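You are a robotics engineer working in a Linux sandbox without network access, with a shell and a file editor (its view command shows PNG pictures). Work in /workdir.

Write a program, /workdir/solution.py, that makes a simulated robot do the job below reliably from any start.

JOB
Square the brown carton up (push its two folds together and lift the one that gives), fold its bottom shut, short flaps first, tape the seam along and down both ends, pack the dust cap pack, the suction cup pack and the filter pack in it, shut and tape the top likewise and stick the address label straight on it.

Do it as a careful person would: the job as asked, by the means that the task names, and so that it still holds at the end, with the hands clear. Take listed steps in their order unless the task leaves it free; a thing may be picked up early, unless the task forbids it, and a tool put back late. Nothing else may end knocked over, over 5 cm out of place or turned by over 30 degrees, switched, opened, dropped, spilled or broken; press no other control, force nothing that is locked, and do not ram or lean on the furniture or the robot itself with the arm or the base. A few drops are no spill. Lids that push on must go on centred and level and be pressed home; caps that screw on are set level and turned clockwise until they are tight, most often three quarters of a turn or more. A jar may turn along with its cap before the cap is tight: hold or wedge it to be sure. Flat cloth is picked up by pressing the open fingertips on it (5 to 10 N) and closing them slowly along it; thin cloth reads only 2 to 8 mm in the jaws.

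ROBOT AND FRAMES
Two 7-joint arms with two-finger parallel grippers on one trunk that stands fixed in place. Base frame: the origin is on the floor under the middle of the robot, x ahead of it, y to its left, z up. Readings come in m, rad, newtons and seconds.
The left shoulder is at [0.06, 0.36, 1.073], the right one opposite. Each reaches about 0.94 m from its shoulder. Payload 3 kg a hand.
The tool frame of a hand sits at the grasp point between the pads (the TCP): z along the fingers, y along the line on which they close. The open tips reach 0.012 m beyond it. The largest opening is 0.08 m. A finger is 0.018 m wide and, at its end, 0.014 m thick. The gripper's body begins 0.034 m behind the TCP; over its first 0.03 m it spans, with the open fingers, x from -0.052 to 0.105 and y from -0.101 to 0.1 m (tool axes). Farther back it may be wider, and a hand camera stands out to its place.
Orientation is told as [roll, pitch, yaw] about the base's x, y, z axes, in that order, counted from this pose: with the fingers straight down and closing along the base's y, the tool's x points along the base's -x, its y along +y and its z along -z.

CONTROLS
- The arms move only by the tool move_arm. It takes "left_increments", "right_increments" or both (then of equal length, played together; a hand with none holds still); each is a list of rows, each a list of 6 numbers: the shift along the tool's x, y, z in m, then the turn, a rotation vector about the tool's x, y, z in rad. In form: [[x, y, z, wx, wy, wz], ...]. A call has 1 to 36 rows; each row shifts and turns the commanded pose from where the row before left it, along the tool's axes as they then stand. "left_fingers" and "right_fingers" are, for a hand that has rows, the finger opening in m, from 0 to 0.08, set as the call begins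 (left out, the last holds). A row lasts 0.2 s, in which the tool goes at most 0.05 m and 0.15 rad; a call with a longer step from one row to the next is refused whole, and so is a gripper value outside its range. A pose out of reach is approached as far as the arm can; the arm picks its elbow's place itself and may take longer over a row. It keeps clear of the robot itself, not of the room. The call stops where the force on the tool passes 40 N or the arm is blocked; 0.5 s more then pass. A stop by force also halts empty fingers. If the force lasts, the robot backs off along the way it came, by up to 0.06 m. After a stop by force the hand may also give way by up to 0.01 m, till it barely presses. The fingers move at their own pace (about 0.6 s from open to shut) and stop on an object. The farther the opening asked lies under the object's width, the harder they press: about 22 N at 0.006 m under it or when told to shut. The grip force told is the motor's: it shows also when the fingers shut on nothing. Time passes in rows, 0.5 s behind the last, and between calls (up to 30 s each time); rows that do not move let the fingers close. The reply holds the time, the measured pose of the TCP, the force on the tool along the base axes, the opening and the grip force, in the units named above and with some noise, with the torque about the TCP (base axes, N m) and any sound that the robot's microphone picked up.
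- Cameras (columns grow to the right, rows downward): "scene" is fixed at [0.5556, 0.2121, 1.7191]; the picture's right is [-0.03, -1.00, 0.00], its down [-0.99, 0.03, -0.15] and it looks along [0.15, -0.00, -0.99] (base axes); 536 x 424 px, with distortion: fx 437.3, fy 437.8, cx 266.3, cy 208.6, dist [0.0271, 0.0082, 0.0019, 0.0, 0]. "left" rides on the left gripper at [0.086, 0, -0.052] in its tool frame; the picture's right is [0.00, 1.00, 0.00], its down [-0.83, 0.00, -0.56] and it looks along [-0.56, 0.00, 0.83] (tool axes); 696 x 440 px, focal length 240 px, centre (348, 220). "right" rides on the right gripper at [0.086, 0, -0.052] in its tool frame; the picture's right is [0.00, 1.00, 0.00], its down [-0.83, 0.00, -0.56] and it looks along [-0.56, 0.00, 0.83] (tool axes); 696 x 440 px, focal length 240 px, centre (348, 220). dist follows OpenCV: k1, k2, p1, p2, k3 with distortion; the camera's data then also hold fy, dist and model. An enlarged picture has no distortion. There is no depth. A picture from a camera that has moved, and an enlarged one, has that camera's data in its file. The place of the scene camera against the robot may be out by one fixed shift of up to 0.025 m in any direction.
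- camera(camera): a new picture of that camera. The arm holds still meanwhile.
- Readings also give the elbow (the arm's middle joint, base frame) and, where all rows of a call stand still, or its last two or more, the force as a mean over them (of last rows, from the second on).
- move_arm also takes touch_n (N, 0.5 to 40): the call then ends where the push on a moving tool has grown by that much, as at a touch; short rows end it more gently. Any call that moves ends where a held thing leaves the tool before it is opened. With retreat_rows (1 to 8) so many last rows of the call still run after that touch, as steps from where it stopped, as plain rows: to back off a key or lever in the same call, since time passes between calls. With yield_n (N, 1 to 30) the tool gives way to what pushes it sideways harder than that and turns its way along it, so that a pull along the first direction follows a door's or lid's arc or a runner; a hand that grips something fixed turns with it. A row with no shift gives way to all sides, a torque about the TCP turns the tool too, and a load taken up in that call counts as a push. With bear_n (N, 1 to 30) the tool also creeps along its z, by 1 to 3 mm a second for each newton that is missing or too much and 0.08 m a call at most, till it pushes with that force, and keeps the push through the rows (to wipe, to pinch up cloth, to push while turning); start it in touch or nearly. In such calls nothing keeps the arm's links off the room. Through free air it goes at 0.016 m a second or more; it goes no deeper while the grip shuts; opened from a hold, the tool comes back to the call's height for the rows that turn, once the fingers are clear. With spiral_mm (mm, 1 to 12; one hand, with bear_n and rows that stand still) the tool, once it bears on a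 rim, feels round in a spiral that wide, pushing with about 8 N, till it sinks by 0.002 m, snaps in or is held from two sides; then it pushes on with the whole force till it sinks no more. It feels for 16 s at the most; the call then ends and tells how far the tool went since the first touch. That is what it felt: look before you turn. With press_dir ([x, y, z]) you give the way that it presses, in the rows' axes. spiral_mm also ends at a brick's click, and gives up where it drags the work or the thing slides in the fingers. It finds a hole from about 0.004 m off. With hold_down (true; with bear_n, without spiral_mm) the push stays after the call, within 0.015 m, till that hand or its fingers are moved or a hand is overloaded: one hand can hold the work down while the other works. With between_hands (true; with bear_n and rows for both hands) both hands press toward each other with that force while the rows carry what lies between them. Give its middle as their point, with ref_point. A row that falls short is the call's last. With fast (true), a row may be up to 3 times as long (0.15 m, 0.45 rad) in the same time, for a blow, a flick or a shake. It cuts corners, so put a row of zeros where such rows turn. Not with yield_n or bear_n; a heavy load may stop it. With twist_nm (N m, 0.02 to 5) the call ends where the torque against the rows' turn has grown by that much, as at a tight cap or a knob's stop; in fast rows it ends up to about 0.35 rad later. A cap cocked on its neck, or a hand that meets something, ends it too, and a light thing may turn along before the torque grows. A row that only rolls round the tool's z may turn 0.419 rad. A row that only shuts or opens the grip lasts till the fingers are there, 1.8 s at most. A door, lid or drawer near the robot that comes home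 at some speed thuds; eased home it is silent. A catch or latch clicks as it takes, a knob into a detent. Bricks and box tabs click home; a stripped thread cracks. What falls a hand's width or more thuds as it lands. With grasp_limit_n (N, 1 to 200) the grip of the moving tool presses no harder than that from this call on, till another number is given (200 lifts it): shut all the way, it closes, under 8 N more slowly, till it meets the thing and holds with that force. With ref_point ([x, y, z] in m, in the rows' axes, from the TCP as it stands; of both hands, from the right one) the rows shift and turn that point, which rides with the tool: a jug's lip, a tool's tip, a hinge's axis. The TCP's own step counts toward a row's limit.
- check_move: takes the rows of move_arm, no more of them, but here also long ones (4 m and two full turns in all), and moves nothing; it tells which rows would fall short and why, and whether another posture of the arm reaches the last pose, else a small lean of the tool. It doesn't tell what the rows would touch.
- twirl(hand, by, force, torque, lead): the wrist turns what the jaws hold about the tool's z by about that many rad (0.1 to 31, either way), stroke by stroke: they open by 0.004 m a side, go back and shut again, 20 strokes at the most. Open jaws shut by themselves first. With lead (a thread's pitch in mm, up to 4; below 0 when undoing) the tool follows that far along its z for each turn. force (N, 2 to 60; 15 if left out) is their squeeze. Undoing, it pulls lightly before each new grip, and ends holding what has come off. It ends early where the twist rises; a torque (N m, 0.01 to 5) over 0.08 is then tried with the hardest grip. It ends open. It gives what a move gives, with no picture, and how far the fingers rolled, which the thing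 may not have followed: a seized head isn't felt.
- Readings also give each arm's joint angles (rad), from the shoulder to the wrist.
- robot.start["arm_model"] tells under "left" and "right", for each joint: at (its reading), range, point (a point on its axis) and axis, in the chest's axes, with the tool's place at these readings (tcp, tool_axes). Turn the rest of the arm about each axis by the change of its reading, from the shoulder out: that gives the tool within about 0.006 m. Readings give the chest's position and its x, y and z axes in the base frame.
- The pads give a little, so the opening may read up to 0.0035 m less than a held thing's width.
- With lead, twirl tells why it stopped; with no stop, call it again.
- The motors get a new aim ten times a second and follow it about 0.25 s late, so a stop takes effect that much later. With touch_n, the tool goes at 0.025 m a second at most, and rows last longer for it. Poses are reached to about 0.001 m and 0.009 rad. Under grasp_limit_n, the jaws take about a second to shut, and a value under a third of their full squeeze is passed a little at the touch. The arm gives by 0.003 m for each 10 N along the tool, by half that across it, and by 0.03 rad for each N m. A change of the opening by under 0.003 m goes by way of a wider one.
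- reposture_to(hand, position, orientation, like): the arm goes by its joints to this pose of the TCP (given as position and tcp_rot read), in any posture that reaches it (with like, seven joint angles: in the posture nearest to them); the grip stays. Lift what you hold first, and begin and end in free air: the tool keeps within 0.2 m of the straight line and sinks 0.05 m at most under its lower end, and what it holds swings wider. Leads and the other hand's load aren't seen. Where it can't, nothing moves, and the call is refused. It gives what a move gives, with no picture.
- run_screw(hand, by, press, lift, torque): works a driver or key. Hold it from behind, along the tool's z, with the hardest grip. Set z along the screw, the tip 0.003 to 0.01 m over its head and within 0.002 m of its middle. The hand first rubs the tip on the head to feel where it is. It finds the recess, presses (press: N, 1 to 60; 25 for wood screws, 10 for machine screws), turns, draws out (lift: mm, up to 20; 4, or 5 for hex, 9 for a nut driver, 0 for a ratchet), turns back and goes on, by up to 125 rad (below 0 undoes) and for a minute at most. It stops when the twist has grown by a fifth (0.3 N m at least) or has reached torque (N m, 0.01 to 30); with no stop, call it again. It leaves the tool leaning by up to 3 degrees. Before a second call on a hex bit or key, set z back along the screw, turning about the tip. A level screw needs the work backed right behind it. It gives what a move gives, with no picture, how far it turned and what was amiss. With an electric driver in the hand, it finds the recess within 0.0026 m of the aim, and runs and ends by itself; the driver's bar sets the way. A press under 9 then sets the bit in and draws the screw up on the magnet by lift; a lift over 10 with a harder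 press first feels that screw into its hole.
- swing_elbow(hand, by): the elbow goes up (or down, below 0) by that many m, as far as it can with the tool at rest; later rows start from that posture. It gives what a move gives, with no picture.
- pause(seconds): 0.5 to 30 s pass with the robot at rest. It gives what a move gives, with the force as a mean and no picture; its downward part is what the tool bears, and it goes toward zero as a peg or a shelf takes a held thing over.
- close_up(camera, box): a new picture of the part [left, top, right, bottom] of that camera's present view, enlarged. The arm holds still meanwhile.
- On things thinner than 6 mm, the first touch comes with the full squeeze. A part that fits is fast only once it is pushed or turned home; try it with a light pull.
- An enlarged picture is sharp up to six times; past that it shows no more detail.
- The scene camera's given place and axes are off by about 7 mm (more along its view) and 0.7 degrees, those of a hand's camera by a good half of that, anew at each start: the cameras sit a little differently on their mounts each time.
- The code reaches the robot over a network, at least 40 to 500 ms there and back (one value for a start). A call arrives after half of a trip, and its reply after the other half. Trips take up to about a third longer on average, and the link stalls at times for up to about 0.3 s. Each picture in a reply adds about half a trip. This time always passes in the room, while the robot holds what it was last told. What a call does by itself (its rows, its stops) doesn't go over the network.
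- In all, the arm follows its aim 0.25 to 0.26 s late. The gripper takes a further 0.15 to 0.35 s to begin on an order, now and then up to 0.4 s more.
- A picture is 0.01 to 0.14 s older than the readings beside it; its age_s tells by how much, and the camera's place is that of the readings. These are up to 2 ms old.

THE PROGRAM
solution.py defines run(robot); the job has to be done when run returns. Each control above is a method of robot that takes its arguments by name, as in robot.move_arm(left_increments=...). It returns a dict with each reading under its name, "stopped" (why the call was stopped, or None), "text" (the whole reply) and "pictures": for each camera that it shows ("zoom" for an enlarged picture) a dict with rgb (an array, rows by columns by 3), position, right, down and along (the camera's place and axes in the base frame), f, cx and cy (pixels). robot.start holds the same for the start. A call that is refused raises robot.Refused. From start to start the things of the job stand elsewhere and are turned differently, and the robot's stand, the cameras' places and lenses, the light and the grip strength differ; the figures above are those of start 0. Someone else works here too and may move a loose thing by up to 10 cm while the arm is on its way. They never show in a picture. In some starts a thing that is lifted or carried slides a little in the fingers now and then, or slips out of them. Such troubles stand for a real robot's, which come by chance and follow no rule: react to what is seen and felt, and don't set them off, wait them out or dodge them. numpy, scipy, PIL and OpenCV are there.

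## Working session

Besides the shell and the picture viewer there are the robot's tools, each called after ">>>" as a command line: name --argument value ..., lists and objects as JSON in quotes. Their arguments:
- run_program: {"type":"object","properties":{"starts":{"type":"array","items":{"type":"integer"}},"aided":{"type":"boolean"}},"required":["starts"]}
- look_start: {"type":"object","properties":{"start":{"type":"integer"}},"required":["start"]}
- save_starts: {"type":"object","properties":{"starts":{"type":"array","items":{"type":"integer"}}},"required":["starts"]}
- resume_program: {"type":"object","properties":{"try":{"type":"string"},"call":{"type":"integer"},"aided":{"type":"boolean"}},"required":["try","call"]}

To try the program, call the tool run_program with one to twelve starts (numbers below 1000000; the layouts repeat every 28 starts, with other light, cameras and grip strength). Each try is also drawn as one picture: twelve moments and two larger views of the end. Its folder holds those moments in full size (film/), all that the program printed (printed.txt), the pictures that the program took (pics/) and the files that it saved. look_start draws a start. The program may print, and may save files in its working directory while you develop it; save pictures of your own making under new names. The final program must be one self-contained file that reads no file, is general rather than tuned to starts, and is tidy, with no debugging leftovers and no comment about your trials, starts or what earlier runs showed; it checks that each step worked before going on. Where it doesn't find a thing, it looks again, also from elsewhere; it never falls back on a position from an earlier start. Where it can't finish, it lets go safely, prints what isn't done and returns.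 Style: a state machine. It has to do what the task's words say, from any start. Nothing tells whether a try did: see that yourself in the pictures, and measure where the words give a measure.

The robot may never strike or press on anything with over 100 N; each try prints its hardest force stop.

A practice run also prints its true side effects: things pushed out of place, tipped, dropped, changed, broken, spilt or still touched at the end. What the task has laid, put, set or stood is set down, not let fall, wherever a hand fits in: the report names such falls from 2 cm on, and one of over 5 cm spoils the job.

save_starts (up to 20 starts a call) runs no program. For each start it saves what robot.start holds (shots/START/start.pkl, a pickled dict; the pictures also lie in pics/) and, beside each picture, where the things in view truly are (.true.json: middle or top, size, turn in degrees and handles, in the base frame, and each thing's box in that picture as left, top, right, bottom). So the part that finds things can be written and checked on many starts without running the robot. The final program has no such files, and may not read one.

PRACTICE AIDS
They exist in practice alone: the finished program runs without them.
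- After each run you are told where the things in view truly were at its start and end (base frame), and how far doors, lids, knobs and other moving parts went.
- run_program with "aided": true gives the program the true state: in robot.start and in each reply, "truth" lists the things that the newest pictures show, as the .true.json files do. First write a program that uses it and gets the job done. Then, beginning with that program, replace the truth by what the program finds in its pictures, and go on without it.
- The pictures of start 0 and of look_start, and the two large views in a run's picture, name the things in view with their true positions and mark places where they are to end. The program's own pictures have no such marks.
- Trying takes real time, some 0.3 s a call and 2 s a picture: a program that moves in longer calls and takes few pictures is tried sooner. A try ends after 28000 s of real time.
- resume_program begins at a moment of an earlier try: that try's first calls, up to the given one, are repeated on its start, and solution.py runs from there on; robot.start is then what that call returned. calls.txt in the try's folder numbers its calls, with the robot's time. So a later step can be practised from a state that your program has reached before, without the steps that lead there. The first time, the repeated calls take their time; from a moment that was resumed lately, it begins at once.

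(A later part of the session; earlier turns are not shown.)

```bash
cd /workdir; ls; wc -l src/*; cat /tmp/p.sh; cat runs/101_start137/log.txt | cut -c1-220 | head -220
```

```text
__pycache__
dev
last.sh
pics
runs
shots
solution.py
src
start0
view
   356 src/a0_core.py
    87 src/b1_things.py
   142 src/b2_edges.py
   200 src/b3_find.py
   131 src/b4_sight.py
   295 src/c0_moves.py
   280 src/c1_tools.py
   227 src/d0_packs.py
   340 src/e0_job.py
  2058 total
#!/bin/bash
# run start from to width
awk -v a=$3 -v b=$4 '{n=substr($1,2)+0} /^#/ && n>=a && n<=b || /^(FIT|==|TROUBLE)/ && m>=a && m<=b; /^#/{m=n}' /workdir/runs/$1_start$2/log.txt | sed -e 's/>_play//; s/^\(#[0-9]* \)[a-z_<>]*>\([a-z_]*>[a-z_]*\)/\1\2/' | cut -c1-${5:-190}
== #0 survey t=0 real=0
#1 overview>travel>come L(600 470 1079) F(-0.1 0.1 0.3) g79.9 R(600 31 1080) F(-0.2 -0.7 0.5) g79.9 {lw=2}
#2 survey>overview camera
#3 survey>overview camera
#4 calibrate>travel>come L(600 470 1080) F(-0.2 0.3 -0.3) g79.9
#5 survey>calibrate camera
FIT mount_error [ 0.003 -0.006  0.     0.   ]
#6 calibrate>travel>come R(600 29 1080) F(-0.6 -0.3 0.8) g79.9
#7 survey>calibrate camera
FIT mount_error [ 0.003 -0.002  0.001 -0.289]
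#8 overview>travel>come L(600 471 1080) F(-0.6 -0.5 0.0) g79.9 R(600 30 1079) F(0.1 -0.4 0.0) g79.9
#9 survey>overview camera
#10 survey>overview camera
FIT #10 flat_in  2 [0.709 0.33 ] -93.7 [0.31] cpu 1.7 guess [28. 34. -4.] err [1.2 0.7 0.3]
FIT #10 gun_in  1 [0.733 0.622] -11.1 [0.58] cpu 0.6 guess [-18. -24. -11.] roll 0 tilt 0 err [-1.   0.2 -1.1]
FIT #10 label_in  1 [ 0.855 -0.006] -0.1 [0.49] cpu 0.1 guess [103. -52.  -0.] err [-0.2 -1.3 -0.1]
#11 overview>travel>come L(721 330 1082) F(0.3 0.1 -0.6) g79.9 R(659 -160 1080) F(-0.4 0.1 0.2) g79.9
#12 survey>overview camera
#13 survey>overview camera
FIT #13 pack_in dust cap pack 3 [ 0.584 -0.121] -27.8 [0.39 0.39] cpu 0.4 err [ 0.2 -0.2  0.2]
FIT #13 pack_in suction cup pack 3 [0.894 0.115] 16.5 [0.48 0.38] cpu 0.4 err [1.2 0.4 1.5]
FIT #13 pack_in filter pack 3 [ 0.757 -0.038] -8.5 [0.53 0.49] cpu 0.4 err [ 0.1 -0.1  0.5]
== #13 align_carton t=14 real=19
#14 withdraw>travel>come R(581 -530 1101) F(-0.4 0.6 0.3) g79.9
#15 look>travel>come L(608 330 1019) F(0.7 0.1 -0.9) g79.9
#16 find_flat>track>look camera
FIT #16 flat_in  1 [0.708 0.33 ] -93.5 [0.31] cpu 0.2 guess [-1. -0.  0.] err [0.2 0.5 0.5]
#17 align_carton>drag L(707 303 777) F(-0.3 0.7 0.2) g79.9
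#18 align_carton>drag touch=3 L(706 303 765) F(0.0 -0.5 0.2) g79.9
#19 align_carton>drag bear_=8 L(706 303 765) F(-3.6 0.4 7.4) g79.8
#20 align_carton>drag bear_=8 L(634 266 765) F(3.4 2.9 7.8) g79.9
#21 align_carton>drag L(631 264 790) F(-0.1 -0.4 0.7) g79.9
#22 look>travel>come L(531 288 1020) F(0.3 0.8 0.3) g79.9
#23 find_flat>track>look camera
FIT #23 flat_in  1 [0.636 0.294] -89.2 [0.32] cpu 0.3 guess [5. 5. 1.] err [1.  0.6 0.8]
== #23 align_carton t=38 real=30
#24 withdraw>travel>come R(580 -530 1100) F(1.0 0.8 0.1) g79.9
#25 look>travel>come L(538 295 1021) F(0.0 -0.1 1.1) g79.9
#26 find_flat>track>look camera
FIT #26 flat_in  1 [0.635 0.293] -89.3 [0.31] cpu 0.3 guess [-1. -1. -0.] err [0.5 0.1 0.7]
== #26 clear_packs t=41 real=32
#27 withdraw>travel>come R(580 -530 1100) F(0.2 0.7 -0.1) g79.9
#28 come>travel>come L(758 -37 909) F(0.3 -0.2 0.3) g79.9
#29 move_pack>hover>find_pack camera
FIT #29 pack_in filter pack 1 [ 0.755 -0.056] -12.0 [0.38 0.38] cpu 0.2 err [ -1.8 -18.5  -3. ]
== #29 clear_packs t=50 real=37
#30 withdraw>travel>come R(580 -530 1100) F(0.2 -0.4 0.8) g79.9
#31 come>travel>come L(754 -56 909) F(0.4 0.5 -0.2) g79.9
#32 move_pack>hover>find_pack camera
FIT #32 pack_in filter pack 1 [ 0.758 -0.036] -4.7 [0.4  0.38] cpu 0.2 err [0.6 1.8 4.3]
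== #32 clear_packs t=55 real=40
#33 withdraw>travel>come R(580 -530 1100) F(-0.2 0.1 -1.1) g79.9
#34 come>travel>come L(757 -38 910) F(-1.3 0.8 0.6) g79.9
#35 move_pack>hover>find_pack camera
FIT #35 pack_in filter pack 1 [ 0.755 -0.057] -12.5 [0.37 0.38] cpu 0.2 err [ -2.2 -19.3  -3.5]
== #35 clear_packs t=60 real=43
#36 withdraw>travel>come R(580 -530 1100) F(-1.1 -0.1 0.0) g79.9
#37 come>travel>come L(756 -56 909) F(0.0 0.6 -1.3) g79.9
#38 move_pack>hover>find_pack camera
FIT #38 pack_in filter pack 1 [ 0.758 -0.036] -5.2 [0.4  0.38] cpu 0.2 err [0.8 2.  3.8]
== #38 clear_packs t=65 real=45
#39 withdraw>travel>come R(580 -530 1100) F(0.5 -0.6 0.0) g79.9
#40 come>travel>come L(758 -37 909) F(-0.3 0.4 0.7) g79.9
#41 move_pack>hover>find_pack camera
FIT #41 pack_in filter pack 1 [ 0.757 -0.047] -25.1 [0.35 0.38] cpu 0.2 err [  0.2  -9.  -16.1]
== #41 clear_packs t=70 real=48
#42 withdraw>travel>come R(580 -530 1100) F(0.1 0.2 0.9) g79.9
#43 come>travel>come L(738 -38 909) F(-0.1 -0.4 0.2) g79.9
#44 move_pack>hover>find_pack camera
FIT #44 pack_in filter pack 1 [ 0.759 -0.03 ] -8.6 [0.39 0.39] cpu 0.2 err [2.3 7.5 0.4]
== #44 clear_packs t=75 real=51
#45 withdraw>travel>come R(580 -530 1100) F(-0.7 0.4 -0.3) g79.9
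#46 come>travel>come L(759 -32 909) F(0.5 -0.2 0.4) g79.9
#47 move_pack>hover>find_pack camera
FIT #47 pack_in filter pack 1 [ 0.755 -0.057] -12.6 [0.37 0.39] cpu 0.2 err [ -2.3 -19.3  -3.6]
== #47 clear_packs t=80 real=54
#48 withdraw>travel>come R(580 -529 1100) F(0.1 0.7 -0.1) g79.9
#49 come>travel>come L(755 -58 910) F(0.9 1.0 0.6) g79.9
#50 move_pack>hover>find_pack camera
FIT #50 pack_in filter pack 1 [ 0.758 -0.037] -6.1 [0.41 0.38] cpu 0.2 err [1.2 1.3 2.9]
== #50 clear_packs t=85 real=57
#51 withdraw>travel>come R(581 -530 1100) F(0.2 -0.5 -0.2) g79.9
#52 come>travel>come L(758 -36 908) F(0.9 0.4 1.7) g79.9
#53 move_pack>hover>find_pack camera
FIT #53 pack_in filter pack 1 [ 0.755 -0.058] -12.6 [0.37 0.39] cpu 0.2 err [ -2.4 -19.5  -3.6]
== #53 clear_packs t=90 real=59
#54 withdraw>travel>come R(580 -530 1100) F(0.4 0.1 -0.9) g79.9
#55 come>travel>come L(755 -59 909) F(0.2 0.0 0.3) g79.9
#56 move_pack>hover>find_pack camera
FIT #56 pack_in filter pack 1 [ 0.758 -0.037] -6.6 [0.42 0.38] cpu 0.2 err [1.2 0.9 2.4]
== #56 clear_packs t=95 real=62
#57 withdraw>travel>come R(580 -530 1100) F(-0.1 -0.2 -0.7) g79.9
#58 come>travel>come L(758 -36 908) F(0.9 0.3 0.1) g79.9
#59 move_pack>hover>find_pack camera
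FIT #59 pack_in filter pack 1 [ 0.755 -0.057] -12.7 [0.37 0.38] cpu 0.2 err [ -2.1 -19.2  -3.7]
== #59 clear_packs t=100 real=65
#60 withdraw>travel>come R(580 -530 1100) F(0.4 0.1 0.7) g79.9
#61 come>travel>come L(755 -58 910) F(-1.0 0.2 -0.1) g79.9
#62 move_pack>hover>find_pack camera
FIT #62 pack_in filter pack 1 [ 0.758 -0.037] -6.0 [0.4  0.38] cpu 0.2 err [0.9 1.4 3. ]
== #62 clear_packs t=105 real=67
#63 withdraw>travel>come R(580 -530 1100) F(0.8 1.0 -0.1) g79.9
#64 come>travel>come L(758 -36 908) F(-0.5 -0.3 -0.7) g79.9
#65 move_pack>hover>find_pack camera
FIT #65 pack_in filter pack 1 [ 0.755 -0.057] -12.9 [0.37 0.38] cpu 0.2 err [ -2.4 -19.3  -3.9]
== #65 clear_packs t=110 real=70
#66 withdraw>travel>come R(581 -530 1100) F(0.0 1.4 0.7) g79.9
#67 come>travel>come L(753 -57 908) F(-0.4 -0.7 -0.3) g79.9
#68 move_pack>hover>find_pack camera
FIT #68 pack_in filter pack 1 [ 0.757 -0.038] -12.4 [0.43 0.42] cpu 0.2 err [ 0.2 -0.3 -3.4]
== #68 clear_packs t=119 real=73
#69 withdraw>travel>come R(580 -530 1100) F(0.9 0.4 0.2) g79.9
#70 come>travel>come L(757 -39 910) F(-0.8 0.6 0.6) g79.9
#71 move_pack>hover>find_pack camera
FIT #71 pack_in filter pack 1 [ 0.756 -0.046] -22.5 [0.37 0.38] cpu 0.2 err [ -0.5  -8.2 -13.5]
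== #71 clear_packs t=129 real=77
#72 withdraw>travel>come R(581 -530 1100) F(-0.5 0.6 0.3) g79.9
#73 come>travel>come L(738 -40 910) F(-0.5 0.5 -0.5) g79.9
#74 move_pack>hover>find_pack camera
FIT #74 pack_in filter pack 1 [ 0.757 -0.038] -8.6 [0.43 0.43] cpu 0.2 err [-0.3  0.4  0.4]
== #74 clear_packs t=138 real=81
#75 withdraw>travel>come R(580 -529 1100) F(0.1 0.2 0.1) g79.9
#76 come>travel>come L(758 -38 908) F(-0.8 0.6 0.7) g79.9
#77 move_pack>hover>find_pack camera
FIT #77 pack_in filter pack 1 [ 0.755 -0.056] -11.8 [0.38 0.38] cpu 0.2 err [ -1.9 -18.1  -2.8]
== #77 clear_packs t=148 real=85
#78 withdraw>travel>come R(580 -530 1100) F(-0.9 0.1 -0.2) g79.9
#79 come>travel>come L(755 -56 909) F(0.1 0.0 0.7) g79.9
#80 move_pack>hover>find_pack camera
FIT #80 pack_in filter pack 1 [ 0.757 -0.036] -4.5 [0.4  0.38] cpu 0.2 err [0.3 2.2 4.5]
== #80 clear_packs t=152 real=87
#81 withdraw>travel>come R(580 -530 1100) F(1.1 -0.4 -0.4) g79.9
#82 come>travel>come L(757 -36 909) F(-0.6 0.0 0.9) g79.9
#83 move_pack>hover>find_pack camera
FIT #83 pack_in filter pack 1 [ 0.757 -0.048] -25.2 [0.35 0.38] cpu 0.2 err [  0.3  -9.6 -16.2]
== #83 clear_packs t=157 real=90
#84 withdraw>travel>come R(580 -530 1100) F(0.3 0.1 -0.4) g79.9
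#85 come>travel>come L(738 -40 908) F(0.2 0.3 0.7) g79.9
#86 move_pack>hover>find_pack camera
FIT #86 pack_in filter pack 1 [ 0.757 -0.037] -6.1 [0.47 0.46] cpu 0.2 err [-0.2  0.8  2.9]
== #86 clear_packs t=166 real=94
#87 withdraw>travel>come R(580 -530 1100) F(1.1 0.0 0.4) g79.9
#88 come>travel>come L(757 -38 910) F(-0.8 -0.5 -0.3) g79.9
#89 move_pack>hover>find_pack camera
FIT #89 pack_in filter pack 1 [ 0.755 -0.057] -12.2 [0.37 0.39] cpu 0.2 err [ -2.1 -19.1  -3.2]
== #89 clear_packs t=175 real=98
#90 withdraw>travel>come R(580 -530 1100) F(0.1 -0.1 0.0) g79.9
#91 come>travel>come L(755 -57 910) F(-0.2 -0.3 0.6) g79.9
#92 move_pack>hover>find_pack camera
FIT #92 pack_in filter pack 1 [ 0.758 -0.037] -5.2 [0.4  0.38] cpu 0.2 err [0.5 1.2 3.8]
== #92 clear_packs t=180 real=100
#93 withdraw>travel>come R(580 -530 1100) F(-0.7 0.0 -0.1) g79.9
#94 come>travel>come L(757 -36 908) F(0.1 -0.3 -0.5) g79.9
#95 move_pack>hover>find_pack camera
FIT #95 pack_in filter pack 1 [ 0.755 -0.057] -12.8 [0.37 0.39] cpu 0.2 err [ -2.5 -19.4  -3.8]
== #95 clear_packs t=185 real=103
#96 withdraw>travel>come R(580 -530 1100) F(-0.3 -0.7 -0.2) g79.9
#97 come>travel>come L(755 -57 909) F(-0.3 -0.4 0.0) g79.9
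#98 move_pack>hover>find_pack camera
FIT #98 pack_in filter pack 1 [ 0.758 -0.036] -5.8 [0.4  0.38] cpu 0.2 err [1.2 1.6 3.2]
== #98 clear_packs t=191 real=106
#99 withdraw>travel>come R(580 -530 1100) F(0.0 0.2 0.9) g79.9
#100 come>travel>come L(758 -36 909) F(0.5 -0.9 0.6) g79.9
#101 move_pack>hover>find_pack camera
FIT #101 pack_in filter pack 1 [ 0.755 -0.057] -12.3 [0.37 0.39] cpu 0.2 err [ -1.8 -19.3  -3.3]
== #101 clear_packs t=196 real=110
#102 withdraw>travel>come R(580 -530 1100) F(-0.3 0.1 0.9) g79.9
#103 come>travel>come L(754 -58 909) F(-0.1 -0.4 0.4) g79.9
#104 move_pack>hover>find_pack camera
FIT #104 pack_in filter pack 1 [ 0.758 -0.036] -5.6 [0.4  0.39] cpu 0.2 err [0.9 1.8 3.4]
== #104 clear_packs t=201 real=113
#105 withdraw>travel>come R(581 -529 1100) F(-0.3 0.2 -1.1) g79.9
#106 come>travel>come L(759 -36 909) F(0.4 0.1 0.9) g79.9
#107 move_pack>hover>find_pack camera
FIT #107 pack_in filter pack 1 [ 0.755 -0.057] -12.9 [0.37 0.38] cpu 0.2 err [ -2.1 -19.3  -3.9]
== #107 clear_packs t=206 real=116
#108 withdraw>travel>come R(580 -530 1100) F(-0.4 0.8 -0.4) g79.9
#109 come>travel>come L(756 -58 908) F(0.1 -0.5 1.5) g79.9
#110 move_pack>hover>find_pack camera
FIT #110 pack_in filter pack 1 [ 0.756 -0.039] -9.3 [0.42 0.43] cpu 0.2 err [-0.7 -0.5 -0.3]
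== #110 clear_packs t=216 real=120
#111 withdraw>travel>come R(580 -530 1100) F(-0.7 0.8 -0.2) g79.9
#112 come>travel>come L(754 -38 908) F(-1.4 0.4 0.5) g79.9
#113 move_pack>hover>find_pack camera
FIT #113 pack_in filter pack 1 [ 0.755 -0.056] -11.5 [0.39 0.38] cpu 0.2 err [ -1.6 -17.9  -2.5]
clear_packs: it gets no further
#114 recover>let_go L(750 -38 952) F(0.7 0.3 0.0) g79.9
#115 recover>let_go>ease R(580 -530 1099) F(-0.5 -0.4 0.6) g79.9
#116 let_go>ease>reposture reposture_to
#117 recover>let_go>ease L(558 581 1099) F(0.9 -0.1 -0.2) g79.9
#118 let_go>ease>reposture reposture_to
clear_packs: it gets no further
#119 recover>let_go>ease R(580 -530 1099) F(-0.2 -0.8 -0.8) g79.9
#120 let_go>ease>reposture reposture_to
#121 recover>let_go>ease L(560 580 1100) F(-0.1 -0.1 0.3) g79.9
#122 let_go>ease>reposture reposture_to
clear_packs: it gets no further
#123 recover>let_go>ease L(560 580 1100) F(-0.4 0.8 0.9) g79.9
#124 let_go>ease>reposture reposture_to
#125 recover>let_go>ease R(580 -530 1100) F(-0.1 -0.2 -0.2) g79.9
#126 let_go>ease>reposture reposture_to
clear_packs: it gets no further
#127 recover>let_go>ease R(580 -530 1099) F(-0.1 -1.1 -0.1) g79.9
#128 let_go>ease>reposture reposture_to
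#129 recover>let_go>ease L(560 580 1100) F(-0.2 -0.1 -0.9) g79.9
#130 let_go>ease>reposture reposture_to
clear_packs: it gets no further
#131 recover>let_go>ease R(580 -530 1099) F(-0.7 0.7 0.1) g79.9
#132 let_go>ease>reposture reposture_to
#133 recover>let_go>ease L(560 580 1100) F(0.6 -0.2 0.4) g79.9
#134 let_go>ease>reposture reposture_to
Not done: square the carton, shut and tape the bottom, pack the three packs, shut and tape the top, stick the label on
calls 134 real 134 
```

```bash
cd /workdir; cat src/a0_core.py src/b1_things.py
```

```text
import copy
import math
import re
from collections import Counter, namedtuple
from contextlib import suppress
from itertools import zip_longest

import cv2
import numpy as np
from scipy.stats import theilslopes
from scipy.spatial.transform import Rotation

X, Y, Z = np.eye(3)
HANDS = ('left', 'right')
SIDE = {'left': 1, 'right': -1}
SHOULDER = {'left': np.array([0.06, 0.36, 1.073]), 'right': np.array([0.06, -0.36, 1.073])}
FINGERS_DOWN = np.diag([-1.0, 1.0, -1.0])
TABLE, ABOVE_ALL = 0.74, 1.06
REST = {'left': (0.56, 0.58, 1.1), 'right': (0.58, -0.53, 1.1)}
AT_EASE = {'left': (-0.42, 0.0, 0.0, 2.02, 0.0, 1.14, -0.76), 'right': (-0.32, 0.0, 0.0, 2.02, 0.0, 1.14, -0.66)}


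# ---------------------------------------------------------------- geometry

def vec(*values):
    return np.array(values, float)


def unit(v):
    return np.asarray(v, float) / np.linalg.norm(v)


def sin(degrees):
    return math.sin(math.radians(degrees))


def cos(degrees):
    return math.cos(math.radians(degrees))


def rot(axis, degrees):
    return cv2.Rodrigues(unit(axis) * math.radians(degrees))[0]


def heading(degrees):
    return vec(cos(degrees), sin(degrees), 0)


def bearing(v):
    return math.degrees(math.atan2(v[1], v[0]))


def wrap(angle, middle=0.0, period=360.0):
    return (angle - middle + period / 2) % period - period / 2 + middle


def level(p, z):
    return vec(p[0], p[1], z)


def down(yaw=0.0):
    return rot(Z, yaw) @ FINGERS_DOWN


def axes(z, x):
    """The tool's axes with its z along z and its x as near to x as can be."""
    z = unit(z)
    x = unit(x - z * np.dot(x, z))
    return np.column_stack([x, np.cross(z, x), z])


def placed(point, local, R):
    """The tool pose with axes R that brings the tool's point `local` to `point`."""
    return point - R @ local, R


def tilt_and_yaw(hand, R):
    """Splits a tool orientation into a tilt and a yaw within the range of that hand's wrist."""
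    axis = vec(R[1, 2], -R[0, 2], 0)
    size = np.linalg.norm(axis)
    tilt = axis / size * math.atan2(size, -R[2, 2]) if size > 1e-9 else np.zeros(3)
    upright = cv2.Rodrigues(-tilt)[0] @ R
    return np.r_[tilt, math.radians(wrap(bearing(-upright[:, 0]), -50 if hand == 'left' else 70))]


def from_tilt_and_yaw(w):
    return cv2.Rodrigues(w[:3])[0] @ down(math.degrees(w[3]))


def turning(hand, first, last):
    """The tool's axes at some moments of a turn from the first to the last."""
    return [from_tilt_and_yaw(w) for w in np.linspace(tilt_and_yaw(hand, first), tilt_and_yaw(hand, last), 6)[1:]]


RIM = np.array([(a, b, 0) for a in range(-2, 3) for b in range(-2, 3) if 2 in (abs(a), abs(b))]) / 4


class Block:
    """A box that stands on the table; its size is length (along its yaw), width and height."""

    def __init__(self, middle, yaw, size):
        self.middle, self.yaw, self.size = level(middle, TABLE + size[2] / 2), yaw, np.array(size, float)
        self.axes = rot(Z, yaw)
        self.along, self.across = self.axes.T[:2]

    def at(self, along=0.0, across=0.0, up=0.0):
        return self.middle + along * self.along + across * self.across + up * Z

    def outline(self):
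        """Points round its foot."""
        return level(self.middle, TABLE) + (RIM * self.size) @ self.axes.T

    def distance(self, points):
        """From the nearest of the points to the box; below zero inside."""
        beyond = ((points - self.middle) @ self.axes)
        beyond[:, :2] = abs(beyond[:, :2])
        beyond -= self.size / 2
        return float((np.linalg.norm(np.maximum(beyond, 0), axis=1) + np.minimum(beyond.max(axis=1), 0)).min())

    def gap_to(self, other):
        return min(self.distance(other.outline()), other.distance(self.outline()))


# ---------------------------------------------------------------- the arms

BODY = np.array([(side * x, y, z) for side in (-1, 1) for x, z in ((0.021, -0.034), (0.031, -0.075), (0.03, -0.108))
                 for y in np.linspace(-0.102, 0.102, 13)]
                + [(x, y, z) for y in (-0.018, 0, 0.018)
                   for x, z in ((-0.054, -0.045), (-0.054, -0.085), (0.076, -0.062), (0.095, -0.049), (0.11, -0.069))]
                + [(0.046 * cos(a), 0.046 * sin(a), z) for a in range(0, 360, 30) for z in (-0.11, -0.16)])


def hand_points(pose, opening):
    """Points on the outside of a hand at this pose."""
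    fingers = [(x, side * (opening / 2 + y), z) for x in (-0.009, 0.009) for side in (-1, 1)
               for y, z in ((0, 0.012), (0.0145, 0.012), (0.016, -0.01), (0.026, -0.022))]
    return pose[0] + np.vstack([BODY, fingers]) @ pose[1].T


def reach_left(hand, pose):
    """How much farther the arm could stretch at this pose; below zero also where the wrist cannot turn so far."""
    p, R = pose
    wrist = p - 0.2104 * R[:, 2] - SHOULDER[hand]
    depth = wrist @ R[:, 2]
    stretch = math.hypot(np.linalg.norm(wrist - depth * R[:, 2]) - 0.088, depth)
    yaw = math.degrees(tilt_and_yaw(hand, R)[3]) - bearing(wrist)
    return 0.715 - stretch if abs(yaw + 45 * SIDE[hand]) < 145 else -1.0


def within_reach(hand, p, R):
    """The pose, drawn toward the shoulder as far as the arm's length asks."""
    while -1 < reach_left(hand, (p, R)) < 0.012:
        p = p + 0.005 * unit(level(SHOULDER[hand] - p, 0))
    return p, R


def high(hand, p, R):
    return within_reach(hand, level(p, max(p[2], ABOVE_ALL)), R)


def at_rest(hand):
    return vec(*REST[hand]), down(-20 * SIDE[hand])


class Trouble(Exception):
    """A step did not go as planned."""


class OutOfReach(Trouble):
    """An arm could not follow its way."""


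def require(condition, complaint):
    if not condition:
        raise Trouble(complaint)


class Arms:
    """Moves the hands through poses (position, axes) given in the base frame."""

    def __init__(self, robot):
        self.robot = robot
        self.reply = robot.start
        self.heard = ''

    def call(self, name, **arguments):
        try:
            reply = getattr(self.robot, name)(**arguments)
        except self.robot.Refused as refusal:
            raise Trouble(f'{name} was refused: {refusal}')
        if 'left_position' in reply:
            self.reply = reply
        self.heard += ' '.join(re.findall(r'heard: (.*)', reply['text']))
        return reply

    def pose(self, hand):
        turn = Rotation.from_euler('xyz', self.reply[hand + '_tcp_rot']).as_matrix()
        return vec(*self.reply[hand + '_position']), turn @ FINGERS_DOWN

    def point(self, hand, local):
        p, R = self.pose(hand)
        return p + R @ local

    def force(self, hand):
        return vec(*self.reply.get(hand + '_mean force', self.reply[hand + '_wrist_force']))

    def gap(self, hand):
        return self.reply[hand + '_finger_gap']

    def joint_room(self, hand, joint):
        """By how many degrees that joint (1 is at the shoulder) can still turn down and up."""
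        low, high = self.robot.start['arm_model'][hand]['range'][joint - 1]
        angle = self.reply[hand + '_joint angles'][joint - 1]
        return math.degrees(angle - low), math.degrees(high - angle)

    def _stages(self, ways):
        """The poses of all hands, stage by stage; None in a pose keeps that part of the pose before."""
        stages = [{hand: self.pose(hand) for hand in ways}]
        for poses in zip_longest(*ways.values(), fillvalue=(None, None)):
            stages.append({hand: [old if new is None else new for old, new in zip(stages[-1][hand], pose)]
                           for hand, pose in zip(ways, poses)})
        return stages[1:]

    def _rows(self, stages, step, turn):
        """Rows of equal number for all hands, and for each row the stage that it leads to."""
        now = {hand: self.pose(hand) for hand in stages[0]}
        rows, leads_to = {hand: [] for hand in now}, []
        for i, stage in enumerate(stages):
            legs, count = {}, 1
            for hand, (p1, R1) in stage.items():
                p0, R0 = now[hand]
                w0, w1 = tilt_and_yaw(hand, R0), tilt_and_yaw(hand, R1)
                if np.trace(R0.T @ R1) > 1:
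                    w1[3] = wrap(w1[3], w0[3], 2 * math.pi)
                swing = np.linalg.norm(w1[:3] - w0[:3])
                angle = math.hypot(swing, abs(w1[3] - w0[3]) + swing * min(1, np.linalg.norm(w0[:3] + w1[:3]) / 4))
                count = max(count, math.ceil(np.linalg.norm(p1 - p0) / step - 0.05), math.ceil(angle / turn - 0.05))
                legs[hand] = p0, p1, w0, w1
            leads_to += [i] * count
            for hand, (p0, p1, w0, w1) in legs.items():
                for k in range(1, count + 1):
                    p, R = p0 + (p1 - p0) * k / count, from_tilt_and_yaw(w0 + (w1 - w0) * k / count)
                    before, turned = now[hand]
                    rows[hand].append([*(turned.T @ (p - before)), *Rotation.from_matrix(turned.T @ R).as_rotvec()])
                    now[hand] = p, R
        return rows, leads_to

    def _play(self, rows, fingers, press, options):
        """Plays the rows until they end or are stopped; returns the index of the row that fell short, if one did."""
        first = next(iter(rows))
        for i in range(0, len(rows[first]), 36):
            arguments = {hand + '_increments': r[i:i + 36] for hand, r in rows.items()}
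            if fingers is not None and i == 0:
                arguments.update({hand + '_fingers': fingers[hand] if isinstance(fingers, dict) else fingers for hand in rows})
            if press is not None:
                arguments['press_dir'] = (self.pose(first)[1].T @ unit(press)).tolist()
            reply = self.call('move_arm', **arguments, **options)
            short = re.search(r'out of reach.*?row (\d+)', reply['text'])
            if reply['stopped']:
                break
            if short:
                return i + int(short[1]) - 1
        return None

    def off(self, hand, pose):
        """How far the hand is from the pose; a turn counts by the arc of a point 0.15 m from its axis."""
        p, R = self.pose(hand)
        return max(np.linalg.norm(p - pose[0]), 0.15 * Rotation.from_matrix(R.T @ pose[1]).magnitude())

    def move(self, ways, fingers=None, step=0.04, turn=0.13, hold=0, press=None, slack=0.006, **options):
        """Plays the ways {hand: [pose, ...]} together; tells whether a touch ended them.

        `press` is the direction of bear_n in the base frame; `slack` is how far short of a pose the arm may stay."""
        stages = self._stages(ways)
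        for attempt in range(5):
            rows, leads_to = self._rows(stages, step, turn)
            short = self._play({hand: np.array(r + [[0.0] * 6] * hold).tolist() for hand, r in rows.items()}, fingers, press, options)
            stopped = self.reply['stopped']
            require(not stopped or 'touch_n' in options and 'as was asked' in stopped, stopped)
            if short is None:
                return bool(stopped)
            stages = stages[leads_to[min(short, len(leads_to) - 1)]:]
            while all(self.off(hand, pose) < slack for hand, pose in stages[0].items()):
                if len(stages) == 1:
                    return False
                stages = stages[1:]
            for hand in HANDS if attempt == 2 else ():
                self.raise_elbow(hand)
        raise OutOfReach('a pose was out of reach')

    def go(self, hand, *way, **options):
        return self.move({hand: list(way)}, **options)

    def shift(self, hand, by, **options):
        return self.go(hand, (self.pose(hand)[0] + by, None), **options)

    def shift_both(self, by, **options):
        return self.move({hand: [(self.pose(hand)[0] + by(hand), None)] for hand in HANDS}, **options)

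    def grip(self, hand, opening, rows=5, **options):
        self.go(hand, (None, None), fingers=opening, hold=rows - 1, **options)

    def travel(self, goals, **options):
        """Brings the hands {hand: pose} to their poses by way of a height that clears everything on the table.

        An arm that does not get there, or arrives wound up, is set at ease and comes again by its joints."""
        goals = {hand: within_reach(hand, *goal) for hand, goal in goals.items()}

        def come(hands):
            self.move({hand: [high(hand, *self.pose(hand)), high(hand, *goals[hand]), goals[hand]] for hand in hands}, slack=0.03, **options)

        with suppress(OutOfReach):
            come(goals)
        awkward = [hand for hand in goals if self.wound_up(hand) or self.off(hand, goals[hand]) > 0.03]
        for hand in awkward:
            self.ease(hand)
        for hand in awkward:
            self.reposture(hand, high(hand, *goals[hand]), AT_EASE[hand])
            come([hand])

    def withdraw(self, *hands):
        self.travel({hand: at_rest(hand) for hand in hands})

    def wound_up(self, hand):
        """Whether the upper arm has turned far about its own axis, as it does when rows lead the elbow past the upright."""
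        return min(self.joint_room(hand, 3)) < 90

    def ease(self, hand):
        """Takes the hand up and to its place of rest, and sets all joints far from their limits there."""
        self.go(hand, high(hand, *self.pose(hand)), at_rest(hand), slack=1)
        if not self.reposture(hand, at_rest(hand), AT_EASE[hand]):
            self.raise_elbow(hand)
            self.reposture(hand, at_rest(hand), AT_EASE[hand])

    def raise_elbow(self, hand):
        """Swings the elbow up as far as it goes."""
        for _ in range(2):
            with suppress(Trouble):
                self.call('swing_elbow', hand=hand, by=0.3)

    def reposture(self, hand, pose, like):
        """Goes to the pose by the joints, in the posture nearest to `like`; tells whether there was such a way."""
        turn = Rotation.from_matrix(pose[1] @ FINGERS_DOWN).as_euler('xyz')
        try:
            reply = self.call('reposture_to', hand=hand, position=pose[0].tolist(), orientation=turn.tolist(), like=list(like))
        except Trouble:
            return False
        require(not reply['stopped'], reply['stopped'])
        return True

    def take_posture(self, hand, pose, like):
        """Changes to that posture at a pose in free air, by way of the place of rest if need be."""
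        if not self.reposture(hand, pose, like):
            self.ease(hand)
            self.reposture(hand, high(hand, *pose), like)
            self.go(hand, high(hand, *pose), pose, slack=0.03)


# ---------------------------------------------------------------- the things

LONG, SHORT, FLAP, CARD = 0.2235, 0.153, 0.075, 0.004
SHORT_CREASE, LONG_CREASE = 0.0445, 0.0485
FLAT = (0.37, 0.246, 0.011)
PACKS = {'dust cap pack': (0.085, 0.052, 0.04), 'suction cup pack': (0.08, 0.05, 0.036), 'filter pack': (0.09, 0.048, 0.032)}
GUN = (0.307, 0.125, 0.058)
LABEL, FEEDER = (0.114, 0.076, 0.075), (0.118, 0.12, 0.075)

# How the squared carton can stand: the size of its hull, and the middle of its walls (along from the hull's, above the table).
Stance = namedtuple('Stance', 'size offset height top')
TUBE = Stance((0.247, 0.157, 0.2275), 0.0, 0.1135, 'wall')
UPENDED = Stance((0.2275, 0.157, 0.247), 0.0, 0.1235, 'open')
UPENDED_SHUT = Stance((0.2275, 0.157, 0.174), 0.0, 0.1235, 'shut')
UPENDED_AJAR = Stance((0.2275, 0.157, 0.174), 0.0, 0.1235, 'ajar')
ON_END = Stance((0.174, 0.157, 0.2275), 0.0365, 0.1135, 'wall')
UPRIGHT = Stance((0.2275, 0.157, 0.174), 0.0, 0.0505, 'open')
UPRIGHT_WIDE = Stance((0.2275, 0.157, 0.174), 0.0, 0.0505, 'left flap out')
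UPRIGHT_SHUT = Stance((0.2275, 0.157, 0.101), 0.0, 0.0505, 'shut')
UPRIGHT_AJAR = Stance((0.2275, 0.157, 0.101), 0.0, 0.0505, 'ajar')


class Carton(Block):
    """The squared carton; its middle is that of its walls, and its long walls run along its yaw.

    Its skew is how many degrees its corners are off square."""

    def __init__(self, middle, yaw, stance, skew=0.0):
        super().__init__(middle, yaw, stance.size)
        self.stance, self.skew = stance, skew
        self.hull = Block(self.at(-stance.offset), yaw, stance.size)
        self.middle = level(middle, TABLE + stance.height)

    def as_in(self, stance):
        return Carton(self.middle, self.yaw, stance)


# How the tape gun can lie: rolled about its length, pitched nose up, and the height of its middle.
Lie = namedtuple('Lie', 'roll pitch height')
REEL, REEL_RADIUS, NOSE = (0.0345, 0.009), 0.0533, GUN[0] / 2


def on_reel(pitch):
    return Lie(-90, pitch, REEL_RADIUS - REEL[0] * sin(pitch) + REEL[1] * cos(pitch))


ON_PLATE, UPTURNED, ON_ROLLER, ON_REEL = Lie(0, 0, 0.029), Lie(180, 1.5, 0.03), Lie(90, 6.5, 0.047), on_reel(21.5)
ON_EDGE = ON_ROLLER, ON_REEL, on_reel(42), on_reel(-47)
LIES = ON_PLATE, UPTURNED, *ON_EDGE


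def lying(points, lie):
    """Points of the gun, told as it lies on its side plate, when it lies like this."""
    return (np.array(points) - ON_PLATE.height * Z) @ (rot(Y, -lie.pitch) @ rot(X, lie.roll)).T + lie.height * Z


class Gun(Block):

    def __init__(self, middle, yaw, lie=ON_PLATE):
        super().__init__(middle, yaw, GUN)
        self.lie = lie

    def handle(self, along, up=0.0):
        return level(self.middle, TABLE + 0.004 + up) + self.axes @ lying((along, -0.019, ON_PLATE.height), self.lie)


Table = namedtuple('Table', 'near right left')
TABLE_LENGTH = 1.2


class Hold:
    """How far a held thing has slid and turned from where it was meant to lie in the tool frame."""

    def __init__(self, slide=(0.0, 0.0, 0.0), turn=0.0):
        self.slide, self.angle, self.turn = vec(*slide), turn, rot(Y, turn)

    def point(self, local):
        return self.slide + self.turn @ local

    def placed(self, point, local, R):
        return placed(point, self.point(local), R @ self.turn.T)


def corners(block):
    return block.middle + np.array([(a, b, c) for a in (-1, 1) for b in (-1, 1) for c in (-1, 1)]) * block.size / 2 @ block.axes.T
```

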